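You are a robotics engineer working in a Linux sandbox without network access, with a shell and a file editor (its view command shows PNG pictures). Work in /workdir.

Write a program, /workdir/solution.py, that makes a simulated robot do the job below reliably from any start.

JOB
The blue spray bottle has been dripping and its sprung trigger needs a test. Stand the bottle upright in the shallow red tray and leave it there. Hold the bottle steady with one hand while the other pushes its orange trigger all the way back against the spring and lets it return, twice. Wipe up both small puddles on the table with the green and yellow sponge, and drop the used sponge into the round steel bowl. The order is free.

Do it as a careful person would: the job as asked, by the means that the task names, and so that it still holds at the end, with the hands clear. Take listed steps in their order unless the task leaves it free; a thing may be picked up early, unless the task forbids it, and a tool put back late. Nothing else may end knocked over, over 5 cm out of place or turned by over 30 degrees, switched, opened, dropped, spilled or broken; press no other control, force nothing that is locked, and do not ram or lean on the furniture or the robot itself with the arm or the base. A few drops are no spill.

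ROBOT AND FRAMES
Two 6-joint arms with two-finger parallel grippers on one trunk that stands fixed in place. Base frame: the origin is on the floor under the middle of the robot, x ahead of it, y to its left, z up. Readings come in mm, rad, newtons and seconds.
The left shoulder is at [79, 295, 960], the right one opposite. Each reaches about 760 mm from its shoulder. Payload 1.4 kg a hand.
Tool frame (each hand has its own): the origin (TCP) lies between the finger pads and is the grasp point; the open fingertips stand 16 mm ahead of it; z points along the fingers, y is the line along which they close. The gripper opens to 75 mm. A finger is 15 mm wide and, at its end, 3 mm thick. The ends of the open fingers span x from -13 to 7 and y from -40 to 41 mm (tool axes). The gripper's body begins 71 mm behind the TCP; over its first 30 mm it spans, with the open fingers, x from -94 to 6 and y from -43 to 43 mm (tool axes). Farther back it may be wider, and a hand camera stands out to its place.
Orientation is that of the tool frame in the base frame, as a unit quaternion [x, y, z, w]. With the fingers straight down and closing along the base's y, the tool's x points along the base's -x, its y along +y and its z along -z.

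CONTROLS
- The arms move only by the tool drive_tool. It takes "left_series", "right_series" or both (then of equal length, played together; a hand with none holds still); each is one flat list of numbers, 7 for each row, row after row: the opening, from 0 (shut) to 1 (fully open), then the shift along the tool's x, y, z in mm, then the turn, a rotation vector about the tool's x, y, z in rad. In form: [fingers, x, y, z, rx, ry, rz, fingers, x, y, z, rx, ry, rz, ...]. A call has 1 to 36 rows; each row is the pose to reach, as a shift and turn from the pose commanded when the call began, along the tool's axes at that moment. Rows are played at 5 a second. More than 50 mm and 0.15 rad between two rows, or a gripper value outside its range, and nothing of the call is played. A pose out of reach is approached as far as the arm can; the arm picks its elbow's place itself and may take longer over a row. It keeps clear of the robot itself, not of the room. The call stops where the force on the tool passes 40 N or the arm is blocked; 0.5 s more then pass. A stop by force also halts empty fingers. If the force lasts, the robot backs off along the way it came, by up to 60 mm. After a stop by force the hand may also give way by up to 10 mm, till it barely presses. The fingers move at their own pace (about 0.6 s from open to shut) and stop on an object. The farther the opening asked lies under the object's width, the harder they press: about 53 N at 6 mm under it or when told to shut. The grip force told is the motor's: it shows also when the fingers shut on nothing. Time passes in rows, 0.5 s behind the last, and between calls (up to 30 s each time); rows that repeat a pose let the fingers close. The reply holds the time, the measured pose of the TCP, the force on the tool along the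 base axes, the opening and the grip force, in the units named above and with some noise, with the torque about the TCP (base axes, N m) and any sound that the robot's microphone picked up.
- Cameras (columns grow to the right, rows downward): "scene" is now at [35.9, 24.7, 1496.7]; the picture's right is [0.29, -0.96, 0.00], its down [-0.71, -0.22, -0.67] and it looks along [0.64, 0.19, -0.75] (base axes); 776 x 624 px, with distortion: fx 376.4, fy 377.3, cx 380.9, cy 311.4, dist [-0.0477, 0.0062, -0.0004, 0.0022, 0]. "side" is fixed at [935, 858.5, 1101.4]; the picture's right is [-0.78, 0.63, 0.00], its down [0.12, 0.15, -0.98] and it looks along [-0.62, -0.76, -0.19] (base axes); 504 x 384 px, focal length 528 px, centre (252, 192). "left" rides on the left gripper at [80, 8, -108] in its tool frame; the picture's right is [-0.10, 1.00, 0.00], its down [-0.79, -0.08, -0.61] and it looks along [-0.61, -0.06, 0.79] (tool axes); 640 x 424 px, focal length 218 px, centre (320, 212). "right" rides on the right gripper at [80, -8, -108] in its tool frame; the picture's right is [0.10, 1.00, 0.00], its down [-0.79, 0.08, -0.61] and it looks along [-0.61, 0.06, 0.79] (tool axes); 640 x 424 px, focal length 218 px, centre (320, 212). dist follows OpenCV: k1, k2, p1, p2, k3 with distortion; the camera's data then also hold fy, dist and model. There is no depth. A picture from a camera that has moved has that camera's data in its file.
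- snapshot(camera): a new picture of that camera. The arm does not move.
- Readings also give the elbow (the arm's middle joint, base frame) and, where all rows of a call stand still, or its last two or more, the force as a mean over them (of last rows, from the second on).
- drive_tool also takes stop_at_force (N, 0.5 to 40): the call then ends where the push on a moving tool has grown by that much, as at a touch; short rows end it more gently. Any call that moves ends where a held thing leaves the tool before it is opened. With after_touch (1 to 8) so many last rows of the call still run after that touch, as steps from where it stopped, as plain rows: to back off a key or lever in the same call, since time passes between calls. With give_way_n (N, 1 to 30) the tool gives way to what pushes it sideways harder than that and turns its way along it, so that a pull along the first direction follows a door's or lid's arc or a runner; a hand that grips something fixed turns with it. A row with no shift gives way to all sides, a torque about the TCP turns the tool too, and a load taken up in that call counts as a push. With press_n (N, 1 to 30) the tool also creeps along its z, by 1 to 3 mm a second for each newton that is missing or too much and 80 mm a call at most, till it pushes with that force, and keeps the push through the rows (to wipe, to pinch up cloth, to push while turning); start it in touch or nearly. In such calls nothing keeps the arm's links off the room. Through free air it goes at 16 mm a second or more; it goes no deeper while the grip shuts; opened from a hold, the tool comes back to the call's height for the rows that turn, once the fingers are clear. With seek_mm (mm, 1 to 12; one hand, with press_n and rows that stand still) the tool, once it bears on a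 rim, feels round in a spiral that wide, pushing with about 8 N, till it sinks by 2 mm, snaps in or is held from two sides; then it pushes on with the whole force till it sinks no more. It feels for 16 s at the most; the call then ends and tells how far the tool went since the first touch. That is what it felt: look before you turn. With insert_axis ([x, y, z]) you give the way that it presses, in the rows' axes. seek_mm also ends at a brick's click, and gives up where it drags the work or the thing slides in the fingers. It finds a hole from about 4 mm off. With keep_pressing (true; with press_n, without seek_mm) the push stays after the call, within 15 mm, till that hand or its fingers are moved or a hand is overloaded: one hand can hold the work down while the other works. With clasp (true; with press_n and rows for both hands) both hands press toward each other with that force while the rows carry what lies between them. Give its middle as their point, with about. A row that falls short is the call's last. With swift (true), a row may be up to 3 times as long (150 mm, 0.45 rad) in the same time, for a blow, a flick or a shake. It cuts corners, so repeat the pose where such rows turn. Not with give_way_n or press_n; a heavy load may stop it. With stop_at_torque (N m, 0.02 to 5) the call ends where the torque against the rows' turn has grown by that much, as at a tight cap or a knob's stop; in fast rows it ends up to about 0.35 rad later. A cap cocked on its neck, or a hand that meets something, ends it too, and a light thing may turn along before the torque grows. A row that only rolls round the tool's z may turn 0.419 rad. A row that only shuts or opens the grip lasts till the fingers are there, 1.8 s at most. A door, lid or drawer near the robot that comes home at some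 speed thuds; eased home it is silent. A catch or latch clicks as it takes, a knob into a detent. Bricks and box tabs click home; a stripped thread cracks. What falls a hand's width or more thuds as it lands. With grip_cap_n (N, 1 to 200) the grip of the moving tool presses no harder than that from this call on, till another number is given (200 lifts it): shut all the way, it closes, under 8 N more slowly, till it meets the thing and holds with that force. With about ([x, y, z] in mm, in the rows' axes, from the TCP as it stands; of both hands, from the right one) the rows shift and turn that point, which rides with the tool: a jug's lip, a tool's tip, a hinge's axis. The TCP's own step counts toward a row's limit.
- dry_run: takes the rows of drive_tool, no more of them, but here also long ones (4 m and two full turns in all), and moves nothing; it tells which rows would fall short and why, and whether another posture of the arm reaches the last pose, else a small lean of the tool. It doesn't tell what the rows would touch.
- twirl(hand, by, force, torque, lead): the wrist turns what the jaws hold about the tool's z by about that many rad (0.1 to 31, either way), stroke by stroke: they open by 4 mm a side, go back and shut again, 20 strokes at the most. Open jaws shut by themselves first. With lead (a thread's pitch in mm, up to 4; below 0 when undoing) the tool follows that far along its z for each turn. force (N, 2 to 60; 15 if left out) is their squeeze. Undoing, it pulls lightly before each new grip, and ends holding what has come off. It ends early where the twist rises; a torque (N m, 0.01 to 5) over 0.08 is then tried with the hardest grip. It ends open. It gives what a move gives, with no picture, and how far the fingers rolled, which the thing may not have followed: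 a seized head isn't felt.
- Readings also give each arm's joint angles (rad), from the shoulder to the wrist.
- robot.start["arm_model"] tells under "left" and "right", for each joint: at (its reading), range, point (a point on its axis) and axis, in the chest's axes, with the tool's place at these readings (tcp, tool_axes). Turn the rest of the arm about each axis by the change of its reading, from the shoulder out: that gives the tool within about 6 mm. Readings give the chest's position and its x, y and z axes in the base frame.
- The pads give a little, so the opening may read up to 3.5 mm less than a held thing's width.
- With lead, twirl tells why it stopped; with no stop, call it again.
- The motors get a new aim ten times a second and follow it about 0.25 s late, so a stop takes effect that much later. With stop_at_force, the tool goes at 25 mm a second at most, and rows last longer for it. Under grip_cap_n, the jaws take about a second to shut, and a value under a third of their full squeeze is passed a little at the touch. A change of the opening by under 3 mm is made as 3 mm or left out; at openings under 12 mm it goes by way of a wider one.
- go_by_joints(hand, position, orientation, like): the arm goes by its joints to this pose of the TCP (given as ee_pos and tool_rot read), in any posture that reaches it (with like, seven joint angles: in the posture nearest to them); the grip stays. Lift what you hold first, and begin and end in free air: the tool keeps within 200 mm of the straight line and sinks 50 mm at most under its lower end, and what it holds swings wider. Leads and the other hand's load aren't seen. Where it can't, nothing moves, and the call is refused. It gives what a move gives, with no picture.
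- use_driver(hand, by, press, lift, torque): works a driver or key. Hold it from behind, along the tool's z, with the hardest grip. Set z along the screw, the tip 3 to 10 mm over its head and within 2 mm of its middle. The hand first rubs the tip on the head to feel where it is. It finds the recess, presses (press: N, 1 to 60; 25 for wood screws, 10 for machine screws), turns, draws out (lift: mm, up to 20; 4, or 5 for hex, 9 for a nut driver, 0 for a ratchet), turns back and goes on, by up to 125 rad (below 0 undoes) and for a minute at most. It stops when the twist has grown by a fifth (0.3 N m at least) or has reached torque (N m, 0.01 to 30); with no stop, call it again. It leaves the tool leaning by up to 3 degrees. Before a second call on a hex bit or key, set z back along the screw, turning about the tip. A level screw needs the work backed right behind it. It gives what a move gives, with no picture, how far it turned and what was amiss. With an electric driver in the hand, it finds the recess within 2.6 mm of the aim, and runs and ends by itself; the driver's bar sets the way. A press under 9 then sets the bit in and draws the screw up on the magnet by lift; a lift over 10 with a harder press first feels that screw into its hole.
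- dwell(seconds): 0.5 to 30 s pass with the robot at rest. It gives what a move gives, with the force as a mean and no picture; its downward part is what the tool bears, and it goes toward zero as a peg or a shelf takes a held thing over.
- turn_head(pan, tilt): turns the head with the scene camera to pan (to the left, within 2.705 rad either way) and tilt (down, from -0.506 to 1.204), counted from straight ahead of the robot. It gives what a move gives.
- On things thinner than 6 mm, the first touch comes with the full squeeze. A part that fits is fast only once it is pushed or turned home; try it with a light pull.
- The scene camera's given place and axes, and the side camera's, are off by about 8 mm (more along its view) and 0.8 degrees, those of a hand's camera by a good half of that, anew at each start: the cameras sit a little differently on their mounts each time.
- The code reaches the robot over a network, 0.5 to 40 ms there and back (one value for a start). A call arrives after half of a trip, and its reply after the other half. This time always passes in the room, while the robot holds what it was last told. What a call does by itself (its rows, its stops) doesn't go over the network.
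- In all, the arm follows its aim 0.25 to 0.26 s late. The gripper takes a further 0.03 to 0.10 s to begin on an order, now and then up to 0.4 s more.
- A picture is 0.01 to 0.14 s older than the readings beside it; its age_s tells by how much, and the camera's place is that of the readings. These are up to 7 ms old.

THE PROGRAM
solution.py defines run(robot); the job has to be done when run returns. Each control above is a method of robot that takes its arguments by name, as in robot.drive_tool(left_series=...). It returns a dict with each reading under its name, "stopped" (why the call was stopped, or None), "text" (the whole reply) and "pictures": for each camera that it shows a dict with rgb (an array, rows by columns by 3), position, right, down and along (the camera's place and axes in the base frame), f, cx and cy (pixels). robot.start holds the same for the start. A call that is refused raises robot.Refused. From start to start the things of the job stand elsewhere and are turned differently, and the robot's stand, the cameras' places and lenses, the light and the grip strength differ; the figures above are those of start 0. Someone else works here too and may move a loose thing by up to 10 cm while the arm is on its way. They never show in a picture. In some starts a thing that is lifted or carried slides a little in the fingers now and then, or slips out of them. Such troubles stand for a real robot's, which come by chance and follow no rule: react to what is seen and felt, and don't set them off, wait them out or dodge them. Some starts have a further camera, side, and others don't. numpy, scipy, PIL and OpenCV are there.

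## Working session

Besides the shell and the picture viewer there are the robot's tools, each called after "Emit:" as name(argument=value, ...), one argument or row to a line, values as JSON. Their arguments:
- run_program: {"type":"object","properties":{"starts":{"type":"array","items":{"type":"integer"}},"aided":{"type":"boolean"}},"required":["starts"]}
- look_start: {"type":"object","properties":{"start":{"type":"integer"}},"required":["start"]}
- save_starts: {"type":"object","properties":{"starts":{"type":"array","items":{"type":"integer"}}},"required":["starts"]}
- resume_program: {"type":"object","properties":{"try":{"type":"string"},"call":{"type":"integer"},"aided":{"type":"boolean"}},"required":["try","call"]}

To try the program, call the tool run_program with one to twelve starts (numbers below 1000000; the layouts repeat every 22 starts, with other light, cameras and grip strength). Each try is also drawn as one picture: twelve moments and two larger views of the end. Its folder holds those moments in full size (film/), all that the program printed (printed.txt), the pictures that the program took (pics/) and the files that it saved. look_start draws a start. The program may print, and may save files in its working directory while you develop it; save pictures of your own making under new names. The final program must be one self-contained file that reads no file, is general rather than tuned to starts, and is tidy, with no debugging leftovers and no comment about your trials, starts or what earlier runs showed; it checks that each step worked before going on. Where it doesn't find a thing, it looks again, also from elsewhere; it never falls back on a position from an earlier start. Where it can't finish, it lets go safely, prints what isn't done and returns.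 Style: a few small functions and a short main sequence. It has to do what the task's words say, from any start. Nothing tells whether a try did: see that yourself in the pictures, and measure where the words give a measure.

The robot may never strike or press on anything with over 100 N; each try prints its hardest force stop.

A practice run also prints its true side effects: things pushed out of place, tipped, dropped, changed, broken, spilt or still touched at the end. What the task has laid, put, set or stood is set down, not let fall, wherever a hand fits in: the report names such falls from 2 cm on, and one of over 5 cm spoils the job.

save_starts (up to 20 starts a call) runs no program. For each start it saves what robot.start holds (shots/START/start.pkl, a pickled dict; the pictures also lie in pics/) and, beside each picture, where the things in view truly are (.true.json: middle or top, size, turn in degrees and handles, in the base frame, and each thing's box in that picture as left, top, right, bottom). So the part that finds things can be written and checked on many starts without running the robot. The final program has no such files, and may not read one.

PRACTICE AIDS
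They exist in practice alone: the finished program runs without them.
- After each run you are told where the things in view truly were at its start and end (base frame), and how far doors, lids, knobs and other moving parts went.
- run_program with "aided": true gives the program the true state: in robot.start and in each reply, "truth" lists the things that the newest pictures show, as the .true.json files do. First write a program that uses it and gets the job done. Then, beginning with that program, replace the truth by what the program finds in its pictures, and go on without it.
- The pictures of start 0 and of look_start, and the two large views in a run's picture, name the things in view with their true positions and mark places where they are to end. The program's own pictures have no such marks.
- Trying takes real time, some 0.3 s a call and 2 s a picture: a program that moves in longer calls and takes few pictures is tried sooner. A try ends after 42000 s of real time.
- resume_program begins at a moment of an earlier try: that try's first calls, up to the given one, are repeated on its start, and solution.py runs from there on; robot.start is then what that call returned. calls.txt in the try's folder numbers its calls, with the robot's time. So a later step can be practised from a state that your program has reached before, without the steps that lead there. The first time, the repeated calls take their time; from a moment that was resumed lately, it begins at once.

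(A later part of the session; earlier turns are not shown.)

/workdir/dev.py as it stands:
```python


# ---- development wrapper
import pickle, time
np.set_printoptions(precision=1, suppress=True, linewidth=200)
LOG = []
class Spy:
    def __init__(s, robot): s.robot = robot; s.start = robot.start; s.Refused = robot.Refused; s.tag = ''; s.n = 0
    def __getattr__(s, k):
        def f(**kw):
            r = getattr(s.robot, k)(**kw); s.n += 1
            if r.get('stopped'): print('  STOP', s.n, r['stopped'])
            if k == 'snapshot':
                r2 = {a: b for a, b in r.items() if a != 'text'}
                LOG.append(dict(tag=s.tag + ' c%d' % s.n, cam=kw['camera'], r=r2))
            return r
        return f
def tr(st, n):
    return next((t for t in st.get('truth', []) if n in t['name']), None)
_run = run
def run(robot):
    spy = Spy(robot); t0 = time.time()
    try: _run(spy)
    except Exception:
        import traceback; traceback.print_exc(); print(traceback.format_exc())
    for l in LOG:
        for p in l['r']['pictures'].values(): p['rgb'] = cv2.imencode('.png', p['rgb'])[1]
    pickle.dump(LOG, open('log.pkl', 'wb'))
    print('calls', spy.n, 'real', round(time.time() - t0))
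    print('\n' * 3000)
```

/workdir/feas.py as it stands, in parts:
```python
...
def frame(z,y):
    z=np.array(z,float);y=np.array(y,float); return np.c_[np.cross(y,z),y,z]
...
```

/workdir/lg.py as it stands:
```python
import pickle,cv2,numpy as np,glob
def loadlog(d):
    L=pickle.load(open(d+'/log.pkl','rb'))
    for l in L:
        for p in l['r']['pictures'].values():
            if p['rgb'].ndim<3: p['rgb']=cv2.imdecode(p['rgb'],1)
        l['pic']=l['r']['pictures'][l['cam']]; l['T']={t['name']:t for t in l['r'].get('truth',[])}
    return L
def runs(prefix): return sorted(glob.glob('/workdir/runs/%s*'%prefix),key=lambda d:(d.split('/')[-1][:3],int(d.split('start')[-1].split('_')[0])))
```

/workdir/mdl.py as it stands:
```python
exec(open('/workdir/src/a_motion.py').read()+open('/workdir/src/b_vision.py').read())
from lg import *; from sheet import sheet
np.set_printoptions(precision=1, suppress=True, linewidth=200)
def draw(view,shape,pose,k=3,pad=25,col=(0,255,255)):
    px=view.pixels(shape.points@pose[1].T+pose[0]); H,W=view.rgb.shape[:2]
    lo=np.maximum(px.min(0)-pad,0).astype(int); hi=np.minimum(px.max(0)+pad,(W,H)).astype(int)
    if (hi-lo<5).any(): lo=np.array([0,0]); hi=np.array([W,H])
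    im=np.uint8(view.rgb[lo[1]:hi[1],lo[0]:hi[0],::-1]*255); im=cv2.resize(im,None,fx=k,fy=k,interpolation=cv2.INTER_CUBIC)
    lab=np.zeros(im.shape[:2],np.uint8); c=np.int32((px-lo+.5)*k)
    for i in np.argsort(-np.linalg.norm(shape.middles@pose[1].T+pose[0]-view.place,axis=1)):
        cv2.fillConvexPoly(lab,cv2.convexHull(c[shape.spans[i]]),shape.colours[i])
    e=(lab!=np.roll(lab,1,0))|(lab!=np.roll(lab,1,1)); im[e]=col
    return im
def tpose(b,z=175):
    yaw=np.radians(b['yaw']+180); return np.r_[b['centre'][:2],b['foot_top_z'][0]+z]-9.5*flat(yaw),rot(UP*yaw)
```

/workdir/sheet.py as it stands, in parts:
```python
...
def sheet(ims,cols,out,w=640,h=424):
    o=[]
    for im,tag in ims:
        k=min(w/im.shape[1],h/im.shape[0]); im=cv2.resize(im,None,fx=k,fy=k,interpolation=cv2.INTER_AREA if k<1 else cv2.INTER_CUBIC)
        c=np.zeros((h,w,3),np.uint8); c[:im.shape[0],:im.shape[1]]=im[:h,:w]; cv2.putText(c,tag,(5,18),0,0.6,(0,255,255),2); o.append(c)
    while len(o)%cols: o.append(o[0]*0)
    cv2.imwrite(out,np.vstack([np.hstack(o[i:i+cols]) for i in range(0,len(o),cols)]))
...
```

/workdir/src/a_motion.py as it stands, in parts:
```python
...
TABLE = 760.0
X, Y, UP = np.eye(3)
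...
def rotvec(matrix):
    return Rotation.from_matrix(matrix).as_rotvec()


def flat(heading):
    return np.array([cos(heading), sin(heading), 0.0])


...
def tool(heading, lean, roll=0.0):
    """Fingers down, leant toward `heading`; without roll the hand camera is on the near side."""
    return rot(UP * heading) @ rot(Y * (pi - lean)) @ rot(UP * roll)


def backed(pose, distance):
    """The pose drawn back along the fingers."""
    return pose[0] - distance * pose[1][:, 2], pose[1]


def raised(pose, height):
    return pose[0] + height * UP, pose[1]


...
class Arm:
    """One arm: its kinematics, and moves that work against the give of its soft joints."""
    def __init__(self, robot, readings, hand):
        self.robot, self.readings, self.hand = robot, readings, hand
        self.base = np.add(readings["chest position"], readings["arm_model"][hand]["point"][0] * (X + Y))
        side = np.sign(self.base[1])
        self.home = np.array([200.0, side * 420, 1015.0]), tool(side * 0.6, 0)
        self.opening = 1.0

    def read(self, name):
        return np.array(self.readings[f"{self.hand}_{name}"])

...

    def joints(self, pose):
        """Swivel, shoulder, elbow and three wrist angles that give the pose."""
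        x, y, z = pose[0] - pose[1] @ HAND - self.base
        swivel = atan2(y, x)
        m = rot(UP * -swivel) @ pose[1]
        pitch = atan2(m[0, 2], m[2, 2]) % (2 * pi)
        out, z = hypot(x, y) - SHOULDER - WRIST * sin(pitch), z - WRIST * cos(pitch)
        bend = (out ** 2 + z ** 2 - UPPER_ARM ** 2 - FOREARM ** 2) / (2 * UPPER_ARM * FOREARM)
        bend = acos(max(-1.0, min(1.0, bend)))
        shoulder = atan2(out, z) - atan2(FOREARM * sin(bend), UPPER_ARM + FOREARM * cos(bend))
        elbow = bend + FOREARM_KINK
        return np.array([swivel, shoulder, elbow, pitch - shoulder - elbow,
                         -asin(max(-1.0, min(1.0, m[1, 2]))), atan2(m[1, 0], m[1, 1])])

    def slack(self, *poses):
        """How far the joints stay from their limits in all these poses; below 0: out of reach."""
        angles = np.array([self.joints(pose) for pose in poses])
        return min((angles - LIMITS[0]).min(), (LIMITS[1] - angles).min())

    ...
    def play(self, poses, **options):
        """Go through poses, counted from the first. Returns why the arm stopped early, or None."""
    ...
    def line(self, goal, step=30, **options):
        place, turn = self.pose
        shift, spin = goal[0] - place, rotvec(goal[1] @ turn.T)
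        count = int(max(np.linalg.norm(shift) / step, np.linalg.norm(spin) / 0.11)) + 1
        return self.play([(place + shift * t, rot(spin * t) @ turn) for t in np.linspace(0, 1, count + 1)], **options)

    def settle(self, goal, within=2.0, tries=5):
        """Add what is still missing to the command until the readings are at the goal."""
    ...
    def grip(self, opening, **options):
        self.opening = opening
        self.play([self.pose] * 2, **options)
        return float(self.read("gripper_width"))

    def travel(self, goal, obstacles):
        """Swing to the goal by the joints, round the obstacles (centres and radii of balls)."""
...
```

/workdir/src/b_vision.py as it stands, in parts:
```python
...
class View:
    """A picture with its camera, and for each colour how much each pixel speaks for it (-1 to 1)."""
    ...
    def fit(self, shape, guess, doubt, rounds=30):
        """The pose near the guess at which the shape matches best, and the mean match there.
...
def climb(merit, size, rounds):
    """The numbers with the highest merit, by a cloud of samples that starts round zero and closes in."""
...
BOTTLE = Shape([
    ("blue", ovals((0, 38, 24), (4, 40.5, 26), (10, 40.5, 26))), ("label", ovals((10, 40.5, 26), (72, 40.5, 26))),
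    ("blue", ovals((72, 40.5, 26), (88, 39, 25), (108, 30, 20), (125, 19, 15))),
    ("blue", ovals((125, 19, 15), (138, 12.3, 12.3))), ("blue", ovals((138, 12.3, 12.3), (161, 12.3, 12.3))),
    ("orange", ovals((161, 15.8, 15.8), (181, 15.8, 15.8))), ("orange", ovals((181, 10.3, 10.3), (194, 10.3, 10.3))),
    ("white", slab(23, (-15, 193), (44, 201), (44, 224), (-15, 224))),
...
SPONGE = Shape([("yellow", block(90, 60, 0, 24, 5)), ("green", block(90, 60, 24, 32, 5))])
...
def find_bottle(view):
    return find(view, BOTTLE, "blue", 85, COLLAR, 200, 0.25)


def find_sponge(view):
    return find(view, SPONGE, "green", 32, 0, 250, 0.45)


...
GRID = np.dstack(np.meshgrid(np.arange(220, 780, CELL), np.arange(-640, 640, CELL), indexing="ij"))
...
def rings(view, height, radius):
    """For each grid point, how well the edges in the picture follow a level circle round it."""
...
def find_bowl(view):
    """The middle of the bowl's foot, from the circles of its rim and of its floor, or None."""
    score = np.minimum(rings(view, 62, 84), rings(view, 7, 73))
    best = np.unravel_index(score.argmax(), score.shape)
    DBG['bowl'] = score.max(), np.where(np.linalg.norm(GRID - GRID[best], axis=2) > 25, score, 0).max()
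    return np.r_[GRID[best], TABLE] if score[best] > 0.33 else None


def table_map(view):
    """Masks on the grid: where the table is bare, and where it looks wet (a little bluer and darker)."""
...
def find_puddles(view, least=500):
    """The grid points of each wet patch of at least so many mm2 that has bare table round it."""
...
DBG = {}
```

```bash
cd /workdir/src && cat >> b_vision.py <<'E'


# ---------------------------------------------------------------- hand cameras

FINGER_EDGES = [((7, 39.7, 15), (7, 41.6, 0), Y), ((7, 41.6, 0), (7, 49.5, -25), Y),
                ((-6, 37.5, 14), (-22, 37.5, -10), -Y), ((7, 38, 16), (7, 39, 16), UP)]


def camera_offset(view, pose):
    """How far a hand's camera sits from its given place (tool axes), from the open fingers' outline."""
    edge = np.vstack([np.linspace(start, end, 8) for start, end, _ in FINGER_EDGES])
    outward = np.repeat([way for _, _, way in FINGER_EDGES], 8, axis=0)
    probes = np.array([(edge + gap * outward) * (1, side, 1) for gap in (1, 3, -1, -2) for side in (1, -1)])
    probes = probes.reshape(-1, 3) @ pose[1].T + pose[0]
    shade = np.log(cv2.GaussianBlur(view.rgb.mean(axis=2), (0, 0), 0.8) + 0.02)

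    def contrast(change):
        pixels = view.pixels(probes - pose[1] @ change * 5).astype(np.float32)
        outside, inside = cv2.remap(shade, pixels[None], None, cv2.INTER_LINEAR).reshape(2, -1)
        return np.tanh((outside - inside) / 0.7).sum() - 0.3 * change @ change

    return 5 * climb(contrast, 3, 30)
E
cd ..; cat > t10.py <<'E'
from mdl import *
O=[]
def pose(l):
    st=l['st']; h=l['cam']; return np.array(st[h+'_ee_pos']),Rotation.from_quat(st[h+'_tool_rot']).as_matrix()
for d in runs('009'):
    L=loadlog(d); o=[camera_offset(View(L[i]['pic']),pose(L[i])) for i in (1,3,4,2,5,7)]; O.append(o)
    print(d[-7:],*o)
O=np.array(O); print(O[:,[0,3]].mean((0,1)),O[:,[0,3]].std((0,1)))
E
python3 t10.py
```

```text
_start0 [-3.7 -1.8  6.7] [-3.  -1.5  6.8] [-2.9 -1.7  7.1] [-6.1  1.5  7.1] [-6.   0.8  6.9] [-5.6  1.1  6.6]
_start1 [-6.2 -1.2  7.6] [-6.1 -1.5  7.9] [-6.4 -1.4  8. ] [-2.8  1.6  2.8] [-3.4  2.   3.7] [-2.8  1.9  2.8]
_start2 [-2.4 -2.9  6.9] [-1.3 -2.5  6.4] [-2.  -2.7  6.8] [ 1.7  0.9 -1.8] [0.7 0.6 0.8] [ 0.9  0.5 -0.1]
_start3 [-0.6  1.4 -0.7] [ 0.8  1.  -1. ] [-0.1  1.4 -0.7] [-2.1  4.   5.2] [-1.2  4.2  5.1] [-1.4  4.   5.3]
_start4 [2.9 1.5 3.8] [3.1 1.2 4.1] [3.  1.  4.6] [-6.7 -0.5 11.3] [-6.6 -1.  10.9] [-6.4 -0.9 11.6]
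_start5 [0.9 1.2 0.7] [1.  1.4 1.6] [1.2 1.4 1.1] [ 7.9 -4.1 -3. ] [ 8.4 -4.7 -2.4] [ 8.4 -4.7 -2.3]
_start6 [ 3.3 -0.2 -0. ] [ 4.5 -0.5 -0.7] [ 3.8 -0.1 -0.3] [ 3.8  1.8 -2.9] [ 3.9  1.8 -2.9] [ 3.8  2.  -2.8]
_start7 [6.1 3.2 3.7] [5.8 3.5 4.2] [6.2 3.4 3.7] [ 0.  -3.5  1.6] [ 0.2 -2.9  2.5] [ 0.6 -2.9  1.7]
_start8 [12.5 -4.5 -2.5] [13.  -4.3 -2.4] [12.2 -4.6 -2.3] [ 2.9 -0.3  3.2] [ 3.3 -0.3  3.2] [ 3.3 -0.2  3. ]
_start9 [-5.9  3.4  5.3] [-5.8  3.4  4.8] [-6.1  3.4  5.5] [ 5.1  3.3 -4.9] [ 5.9  4.  -4.9] [ 6.   3.8 -3.9]
start10 [ 3.9 -2.1  1.6] [ 3.8 -2.5  3. ] [ 3.5 -2.4  2.7] [-0.7 -0.4 -3.9] [-1.6 -0.7 -1.6] [-1.3 -0.7 -2.9]
[0.6 0.1 2.2] [4.9 2.4 4.2]
```

```bash
cd /workdir; cat > t11.py <<'E'
from mdl import *
import time
ims=[]
def pose(l):
    st=l['st']; h=l['cam']; return np.array(st[h+'_ee_pos']),Rotation.from_quat(st[h+'_tool_rot']).as_matrix()
for d in runs('009'):
    L=loadlog(d); off={L[i]['cam']:camera_offset(View(L[i]['pic']),pose(L[i])) for i in (1,2)}
    T={}
    for l in L[::-1]: T.update(l['T'])
    sv=View(L[0]['pic']); b=find_bottle(sv); s=find_sponge(sv); out=[]
    for i,sh,g,tru in ((3,SPONGE,s,np.r_[np.array(T['sponge']['corners'])[:,:2].mean(0),760]),(5,BOTTLE,b,tpose(T['spray bottle'],170)[0]),(7,BOTTLE,b,tpose(T['spray bottle'],170)[0])):
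        l=L[i]; P=pose(l); v=View(l['pic'],P[1]@off[l['cam']]); t=time.time()
        p,q=v.fit(sh,g,np.array([15,15,8,.05,.05,.07]))
        H=tool(atan2(P[1][1,1],P[1][0,1])-pi/2,pi)
        out+=[H.T@(p[0]-tru),H.T@np.degrees(rotvec(p[1]@g[1].T)),round(q,2),'|']
        if i!=7: ims.append((draw(v,sh,p,3,12),''))
    print(d[-7:],*out)
sheet(ims[:16],8,'v/a.png',240,400)
E
python3 t11.py
```

```text
_start0 [-9.   2.4 -7.7] [0.1 6.1 0.5] 0.68 | [11.1 -4.5 -2.8] [-0.7 -2.1 -0.6] 0.54 | [ 9.3 -2.8 -3.2] [-0.7 -1.7 -1. ] 0.52 |
_start1 [-0.4  2.5  1.9] [ 0.9  1.6 -2.6] 0.88 | [ 7.6  6.8 -1.5] [ 6.1 -1.7 -4.7] 0.57 | [5.  5.3 0. ] [ 6.  -1.2 -4.6] 0.55 |
_start2 [3.8 2.6 4.3] [ 1.7  1.8 -1.4] 0.82 | [ 0.5 -1.8 -9.1] [ 0.5  0.1 -0. ] 0.56 | [ 2.5 -2.  -8.5] [0.5 0.1 0.9] 0.57 |
_start3 [ 2.2 -1.5  3. ] [-1.   0.1 -0.2] 0.85 | [-2.3  0.2 -3.6] [ 1.9  0.8 -1.2] 0.66 | [ 1.   2.8 -3.3] [ 1.9  2.  -0. ] 0.58 |
_start4 [-0.8 -8.9  4.9] [-3.8  1.4  5.2] 0.66 | [ 5.3  3.8 -4.9] [ 3.  -0.5  2. ] 0.75 | [ 2.1  3.1 -6.1] [3.1 0.1 1.7] 0.74 |
_start5 [-1.6 -0.2 -0.3] [ 0.1  1.9 -0.8] 0.67 | [-2.8  1.6 -2.5] [ 3.2  0.8 -3.8] 0.63 | [2.2 4.4 0.6] [ 3.4  1.6 -3.4] 0.59 |
_start6 [-11.9  -4.3  -3.5] [-2.1  4.6  0.6] 0.84 | [-4.4 -1.8  0.8] [-2.8 -1.4 -0.2] 0.46 | [ -5.6 -11.6   3.9] [ 2.5 -0.8 -5.2] 0.33 |
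_start7 [-4.8  1.3 -4.1] [-1.4  3.7  3.3] 0.57 | [ 1.6 -3.2 -4.8] [-2.6  0.  -0.2] 0.6 | [ 3.2 -3.  -4.3] [-1.9 -0.4 -0.8] 0.57 |
_start8 [-4.9  2.8  1. ] [ 1.   3.8 -1.1] 0.77 | [-1.5 -3.7 -2. ] [-3.8  0.5  0.2] 0.76 | [-0.7 -5.2 -0.5] [-3.6 -0.1 -0.4] 0.76 |
_start9 [-8.2  3.5 -4.3] [-0.5  4.9  1.3] 0.73 | [ 0.9 -1.1 -2.4] [ 2.2 -0.4 -1.1] 0.78 | [ 1.6  0.4 -0.6] [ 2.3 -2.6 -1.3] 0.82 |
start10 [  0.7 -15.    7.5] [-4.1 -0.9  3.7] 0.67 | [11.9 -4.2  0.4] [-0.7 -1.9 -2.1] 0.59 | [ 7.8 -3.   1.2] [-0.8 -2.2 -1.9] 0.61 |
```

View /workdir/v/a.png

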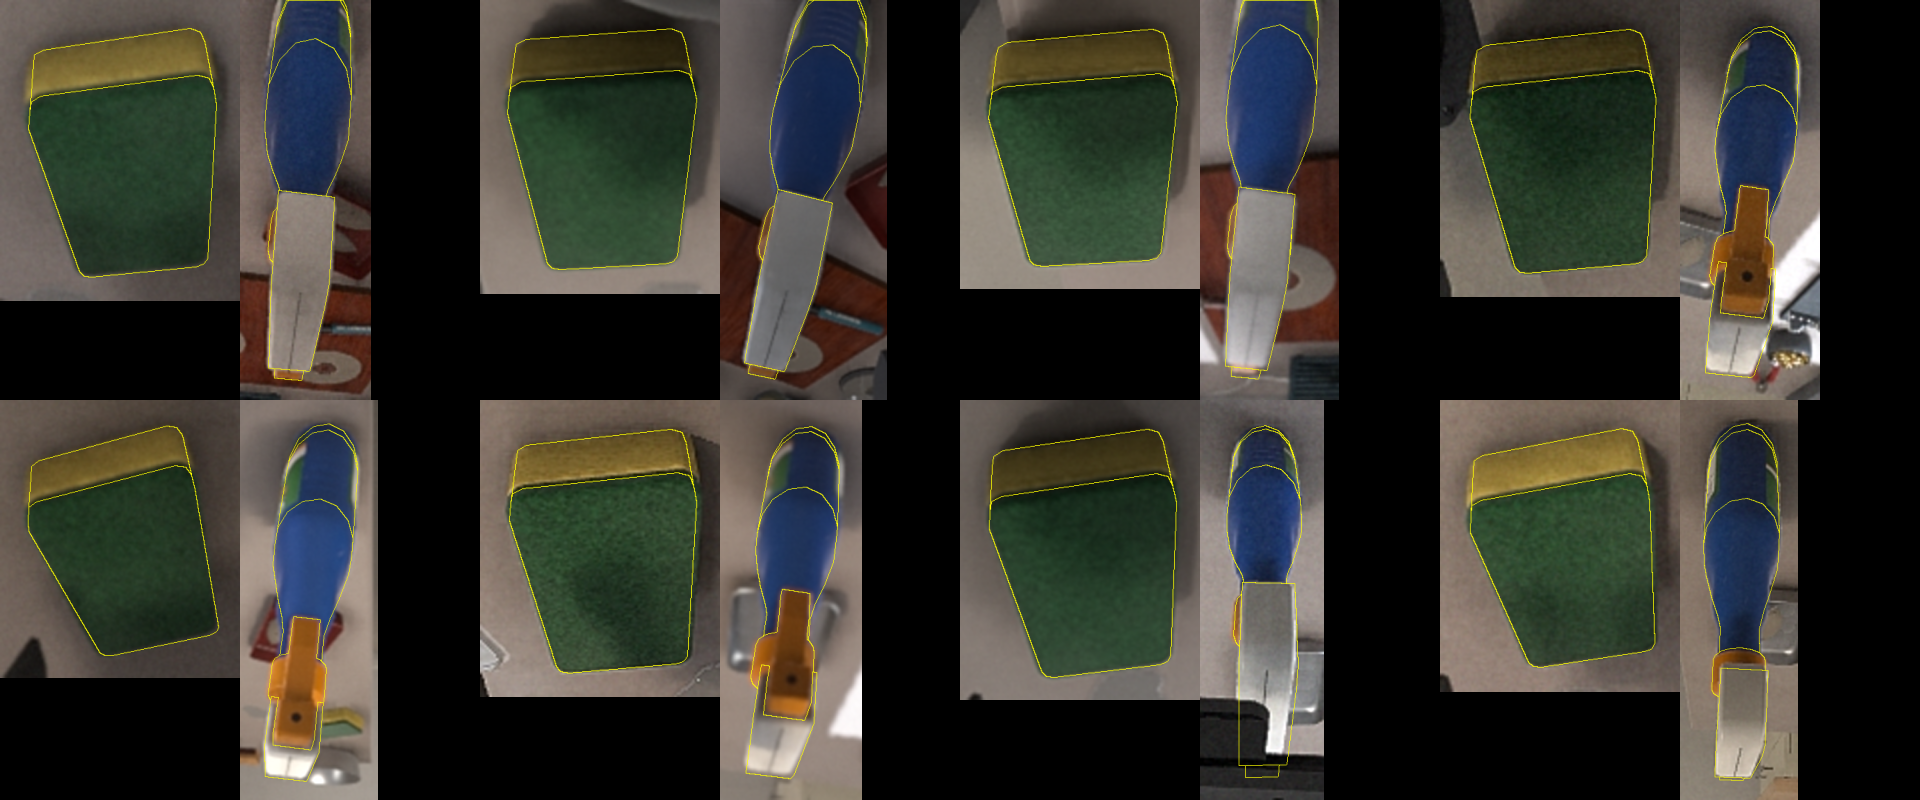

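```bash
cd /workdir/src && python3 - <<'E'
s=open('a_motion.py').read()
s=s.replace('''def backed(pose''','''def chained(first, second):
    """The second pose, given in the frame of the first, in the base frame."""
    return first[0] + first[1] @ second[0], first[1] @ second[1]


def inverse(pose):
    return -pose[1].T @ pose[0], pose[1].T


def backed(pose''')
s=s.replace('''        self.opening = 1.0
''','''        self.opening, self.camera_offset = 1.0, np.zeros(3)
''')
s=s.replace('''    def joints(self, pose):''','''    def look(self):
        return View(self.robot.snapshot(camera=self.hand)["pictures"][self.hand], self.pose[1] @ self.camera_offset)

    def joints(self, pose):''')
open('a_motion.py','w').write(s)
E
cd ..; cat > e6.py <<'E'

def bottle_balls(pose):
    return np.array([(0, 0, -130), (0, 0, -70), (15, 0, -10), (10, 0, 25)]) @ pose[1].T + pose[0], np.array([45, 45, 38, 55.])
def run(robot):
    st = dict(robot.start); L, R = Arm(robot, st, 'left'), Arm(robot, st, 'right')
    def scene(tag):
        robot.tag = tag; r = robot.snapshot(camera='scene'); s = tr(r, 'sponge'); print(tag, s and (s['centre'], s['top_z'], [c[2] for c in s['corners']]), L.pose[0], L.read('ft_force'), L.read('gripper_width')); return View(r['pictures']['scene'])
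    robot.turn_head(pan=0, tilt=1.0)
    far = (np.array([[2000., 0, 0]]), np.array([1.]))
    for a in (L, R): a.travel(a.home, far); a.camera_offset = camera_offset(a.look(), a.pose)
    v = scene('park'); b, s, w, P = find_bottle(v), find_sponge(v), find_bowl(v), find_puddles(v, 1900)
    obs = bottle_balls(b)
    hold = max(((25 * UP, tool(f, 0.35)) for f in (0, pi)), key=lambda h: L.slack(chained(s, h), backed(chained(s, h), 80)))
    L.travel(backed(chained(s, hold), 80), obs); s0 = s
    for d in (40, 0):
        s, q = L.look().fit(SPONGE, s, np.array([15, 15, 8, .05, .05, .07])); print(s[0], q)
        L.settle(backed(chained(s, hold), d))
    L.look(); scene('at')
    print('w', L.grip(0, grip_cap_n=20), L.read('gripper_force')); L.look(); scene('shut')
    off = (s[0] - s0[0]); print('off', off)
    L.line(raised(L.pose, 60)); L.look(); scene('lift')
    for k, p in enumerate(P[:2]):
        c = np.r_[p.mean(0), TABLE] + off; h = atan2(*(c - L.base)[1::-1]); T = tool(h, 0.35)
        way = flat(h + pi / 2) if k == 0 else flat(h)
        a = (c - 40 * way + 25 * UP, T); print('puddle', c)
        L.line(raised(a, 50)); L.settle(raised(a, 15), 3); scene('over')
        L.line(raised(a, -5), step=8); scene('down')
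        ax = (L.pose[1].T @ -UP).tolist()
        L.play([L.pose] * 6, press_n=4, insert_axis=ax); scene('press'); L.look()
        L.line((L.pose[0] + 90 * way, L.pose[1]), step=12, press_n=4, insert_axis=ax); scene('stroke'); L.look()
        print(st['text'][-300:])
        L.line(raised(L.pose, 70)); scene('up')
        L.line((np.array([330, 300, 900.]), tool(0, 0.35))); scene('away'); L.look()
    g = (w + off + 45 * UP, tool(atan2(*(w - L.base)[1::-1]), 0.35))
    L.line(raised(g, 90)); L.settle(raised(g, 70)); L.look(); scene('bowl'); L.line(g, step=15); L.settle(g); scene('in'); L.grip(1); L.line(raised(g, 100)); L.travel(L.home, obs); scene('end')
E
cat src/a_motion.py src/b_vision.py e6.py dev.py > solution.py
```

```text
(no output)
```

Emit:
run_program(
  starts=[1],
  aided=true,
)

```text
start 1: the program ran to its end; ended at 62 s after 73 calls; force stops 0; side effects: none; picture: runs/010_start1/film.png
truly, at the start (base frame, mm): spray bottle middle [453.0, -205.0, 872.0], turned -164.0 degrees; red scrap tray middle [473.0, -83.0, 771.0], turned 156.0 degrees; glass cleaner bottle trigger middle [483.0, -196.0, 940.0], turned to -0.0 degrees (shut 0.0, open 20.0); sponge middle [405.0, 180.0, 776.0]; rinse bowl middle [435.0, 344.0, 791.0], turned 175.0 degrees; steel dish middle [450.0, -550.0, 771.0], turned -90.0 degrees; pierced flasher leaf middle [451.0, -550.0, 765.0], turned -88.0 degrees; spoilt leaf middle [480.0, -67.0, 765.0], turned 164.0 degrees; spoilt leaf middle [466.0, -100.0, 765.0], turned -11.0 degrees
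truly, at the end (base frame, mm): spray bottle middle [453.0, -205.0, 872.0], turned -164.0 degrees; red scrap tray middle [473.0, -83.0, 771.0], turned 156.0 degrees; glass cleaner bottle trigger middle [483.0, -196.0, 940.0], turned to -0.0 degrees (shut 0.0, open 20.0); sponge middle [429.0, 345.0, 783.0]; rinse bowl middle [421.0, 353.0, 791.0], turned 164.0 degrees; steel dish middle [450.0, -550.0, 771.0], turned -90.0 degrees; pierced flasher leaf middle [451.0, -550.0, 765.0], turned -88.0 degrees
truly, parts that move: glass cleaner bottle trigger turns from 0 (shut) to 20 (open) degrees: -0 at the start, -0 to -0 on the way, -0 at the end
```

```bash
cd /workdir; grep -v '^$' runs/010_start1/printed.txt | grep -vE '^(right_|chest|head|left_)' | cut -c1-200; cat > t12.py <<'E'
from mdl import *
import sys
L=loadlog(sys.argv[1]); ims=[]
for i,l in enumerate(L):
    im=l['pic']['rgb'][:,:,::-1]
    if l['cam']=='scene' and l['tag'].split()[0] in ('park','press','stroke','away','in','end'): ims.append((cv2.convertScaleAbs(im[210:400,140:430],alpha=1.3),l['tag']))
    if l['cam']=='left' and l['tag'].split()[0] in ('at','press','stroke','away'): ims.append((cv2.convertScaleAbs(im,alpha=1.3),l['tag']))
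sheet(ims,4,'v/a.png',480,318)
E
python3 t12.py runs/010_start1
```

```text
park ([405.0, 180.0, 776.0], 792.0, [763.0, 763.0, 763.0, 777.0]) [ 200.8  424.4 1015.2] [2.8 0.8 0.9] 74.9
[408.3 177.9 762.2] 0.8996927065241663
[406.9 178.6 760.6] 0.767148660939603
at ([404.0, 180.0, 776.0], 792.0, [789.0, 763.0, 763.0, 777.0]) [405.1 178.9 784.3] [ 6.2 -2.4 -2.1] 74.9
w 29.2 13.3
shut ([404.0, 180.0, 778.0], 795.0, [767.0, 765.0, 765.0, 767.0]) [405.5 178.4 788. ] [-2.2  0.1  1. ] 29.2
off [ 1.7 16.1  0.6]
lift ([402.0, 181.0, 833.0], 852.0, [822.0, 821.0, 822.0, 822.0]) [402.7 180.4 845.3] [ 5.1 -2.1 -1. ] 25.9
puddle [554.6 180.  760.6]
over ([547.0, 142.0, 785.0], 806.0, [776.0, 772.0, 773.0, 776.0]) [545.1 141.3 798.2] [-8.   2.5  0.6] 24.8
down ([550.0, 141.0, 779.0], 799.0, [769.0, 766.0, 767.0, 769.0]) [548.4 140.3 790.3] [-3.8  1.8  3. ] 24.8
press ([550.0, 140.0, 778.0], 795.0, [767.0, 765.0, 766.0, 767.0]) [549.2 140.1 786.9] [-2.2  0.2  5.3] 24.8
stroke ([578.0, 206.0, 777.0], 797.0, [765.0, 788.0, 767.0, 770.0]) [577.2 210.5 784.3] [-6.3 -2.   5.2] 24.8
 angles: [-0.689, -0.15, 0.0, 1.827, 1.466, 1.573, -0.098]
left joints allow a turn about the tool's z of: [1.92, -2.094]
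up ([566.0, 220.0, 808.0], 828.0, [797.0, 795.0, 797.0, 798.0]) [565.7 221.9 821.1] [-2.1  0.6 -2.4] 24.8
away ([339.0, 303.0, 893.0], 914.0, [885.0, 886.0, 894.0, 905.0]) [337.7 303.5 905.6] [ 5.4 -0.4  0.2] 24.8
puddle [454.   48.8 760.6]
over ([422.0, 71.0, 790.0], 811.0, [782.0, 778.0, 778.0, 781.0]) [420.6  69.6 803.5] [-1.6  1.1  1.6] 24.8
down ([424.0, 70.0, 778.0], 797.0, [769.0, 766.0, 766.0, 768.0]) [422.4  68.9 789.1] [-3.4  1.8  4.8] 24.8
press ([424.0, 70.0, 777.0], 795.0, [767.0, 765.0, 765.0, 767.0]) [422.8  68.8 786.7] [-2.2  0.5  4.7] 24.8
stroke ([492.0, 27.0, 777.0], 794.0, [766.0, 765.0, 765.0, 770.0]) [491.2  25.7 785.5] [-8.1  5.   5.6] 24.8
_joint angles: [-0.689, -0.15, 0.0, 1.827, 1.466, 1.573, -0.098]
left joints allow a turn about the tool's z of: [2.094, -2.094]
up ([490.0, 29.0, 816.0], 836.0, [807.0, 804.0, 805.0, 806.0]) [488.7  27.8 830.9] [-0.2 -0.2 -2.2] 24.8
away ([339.0, 298.0, 891.0], 913.0, [884.0, 883.0, 903.0, 879.0]) [336.7 298.3 904.2] [ 5.2 -0.2  0.5] 24.8
bowl ([437.0, 343.0, 862.0], 883.0, [853.0, 853.0, 848.0, 850.0]) [435.9 343.2 874.1] [0.6 0.4 1.9] 24.8
in ([438.0, 343.0, 793.0], 814.0, [784.0, 784.0, 779.0, 781.0]) [436.  343.9 804.7] [0.7 0.2 1.6] 24.8
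end ([429.0, 345.0, 783.0], 802.0, [775.0, 771.0, 792.0, 794.0]) [ 201.4  422.1 1017.1] [1.5 0.9 1.3] 74.9
calls 73 real 199
```

View /workdir/v/a.png

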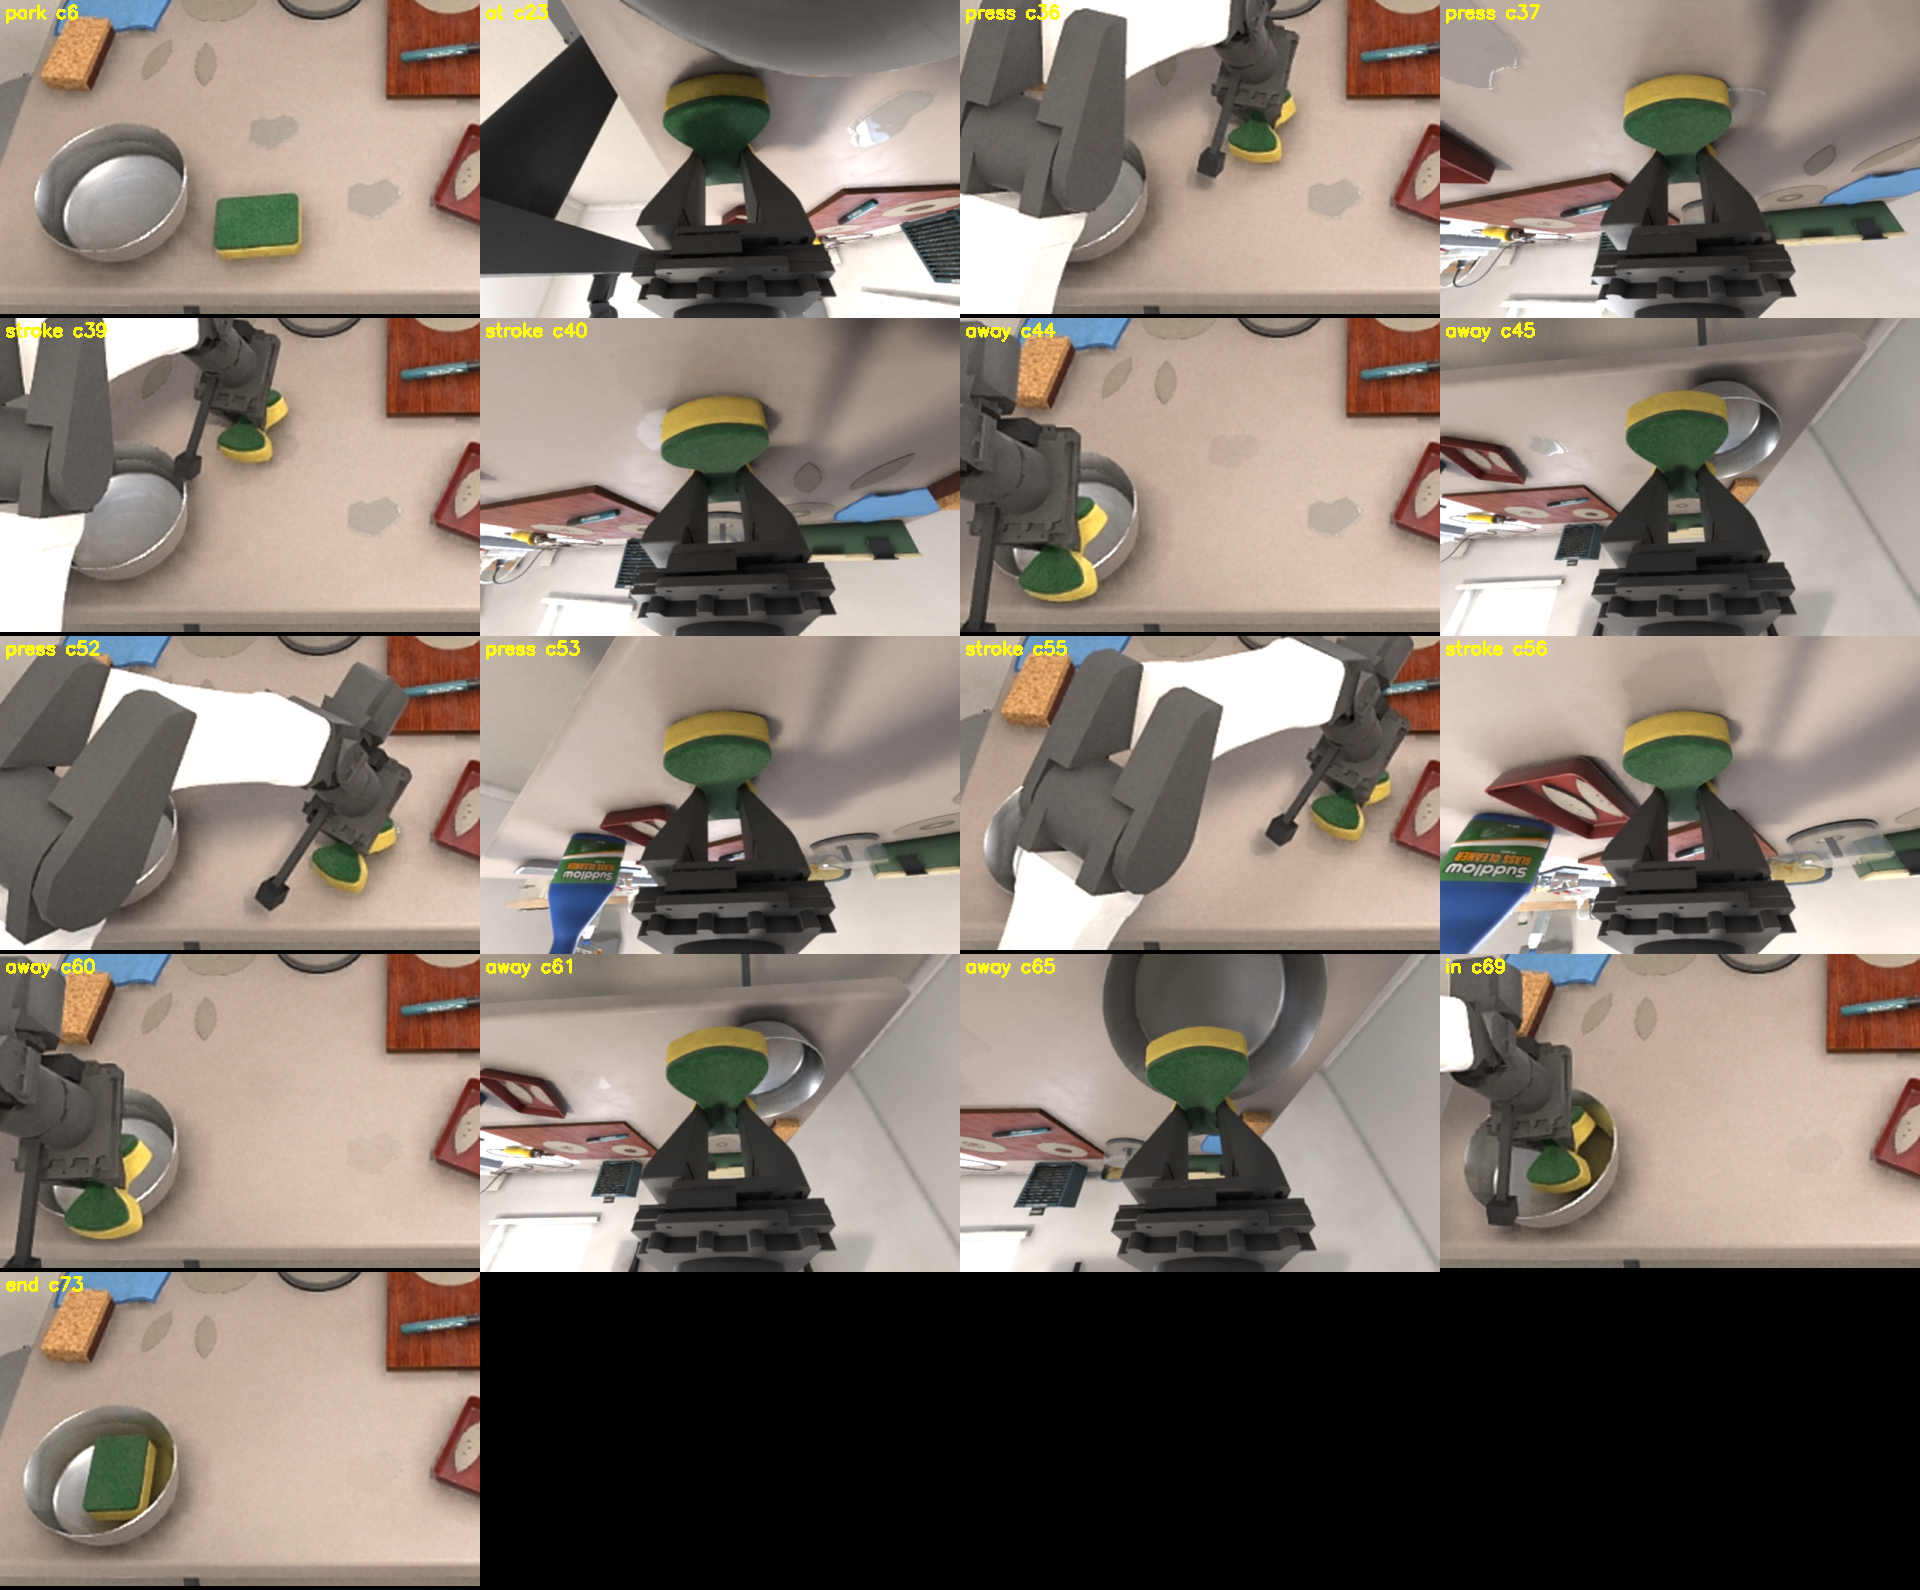

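```bash
cd /workdir
cat > t13.py <<'E'
from mdl import *
L=loadlog('runs/010_start1')
for i,l in enumerate(L):
    b=l['T'].get('rinse bowl'); tag=l['tag'].split()[0]
    if tag in ('up','away','in','end','bowl','stroke'):
        v=View(l['pic']); DBG.clear(); w=find_bowl(v); s=rings(v,62,84); k=np.unravel_index(s.argmax(),s.shape)
        out=''
        if l['cam']=='scene':
            bare,wet=table_map(v); out=[int(wet[np.linalg.norm(GRID-c,axis=2)<55].sum()*4) for c in ((553,164),(453,32))]
        print(i,l['cam'],l['tag'],b and b['centre'],w,np.round(DBG['bowl'],2).tolist(),GRID[k],round(s.max(),2),out)
E
python3 t13.py
```

```text
15 scene stroke c39 [435.0, 344.0, 791.0] [464. -96. 760.] [0.36, 0.36] [ 434. -536.] 0.52 [0, 2368]
16 left stroke c40 [435.0, 344.0, 791.0] None [0.16, 0.16] [580. 112.] 0.32 
17 scene up c42 [435.0, 344.0, 791.0] [464. -96. 760.] [0.37, 0.36] [ 434. -536.] 0.53 [0, 2364]
18 scene away c44 [421.0, 353.0, 791.0] [404. 330. 760.] [0.39, 0.36] [ 434. -536.] 0.53 [0, 2344]
19 left away c45 [421.0, 353.0, 791.0] None [0.24, 0.23] [626.  16.] 0.45 
24 scene stroke c55 [421.0, 353.0, 791.0] [468. -94. 760.] [0.37, 0.36] [ 434. -536.] 0.52 [36, 0]
25 left stroke c56 [421.0, 353.0, 791.0] None [0.25, 0.25] [ 580. -330.] 0.3 
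26 scene up c58 [421.0, 353.0, 791.0] [ 440. -544.  760.] [0.36, 0.36] [ 434. -536.] 0.52 [0, 0]
27 scene away c60 [421.0, 353.0, 791.0] [408. 326. 760.] [0.38, 0.36] [ 434. -536.] 0.52 [0, 0]
28 left away c61 [421.0, 353.0, 791.0] None [0.26, 0.24] [628.  14.] 0.42 
29 left away c65 [421.0, 353.0, 791.0] None [0.27, 0.22] [586.  40.] 0.46 
30 scene bowl c66 [421.0, 353.0, 791.0] [418. 334. 760.] [0.45, 0.36] [ 434. -536.] 0.52 [0, 0]
31 scene in c69 [421.0, 353.0, 791.0] [412. 322. 760.] [0.4, 0.36] [ 434. -536.] 0.52 [0, 0]
32 scene end c73 [421.0, 353.0, 791.0] [422. 338. 760.] [0.58, 0.39] [416. 334.] 0.72 [0, 0]
```

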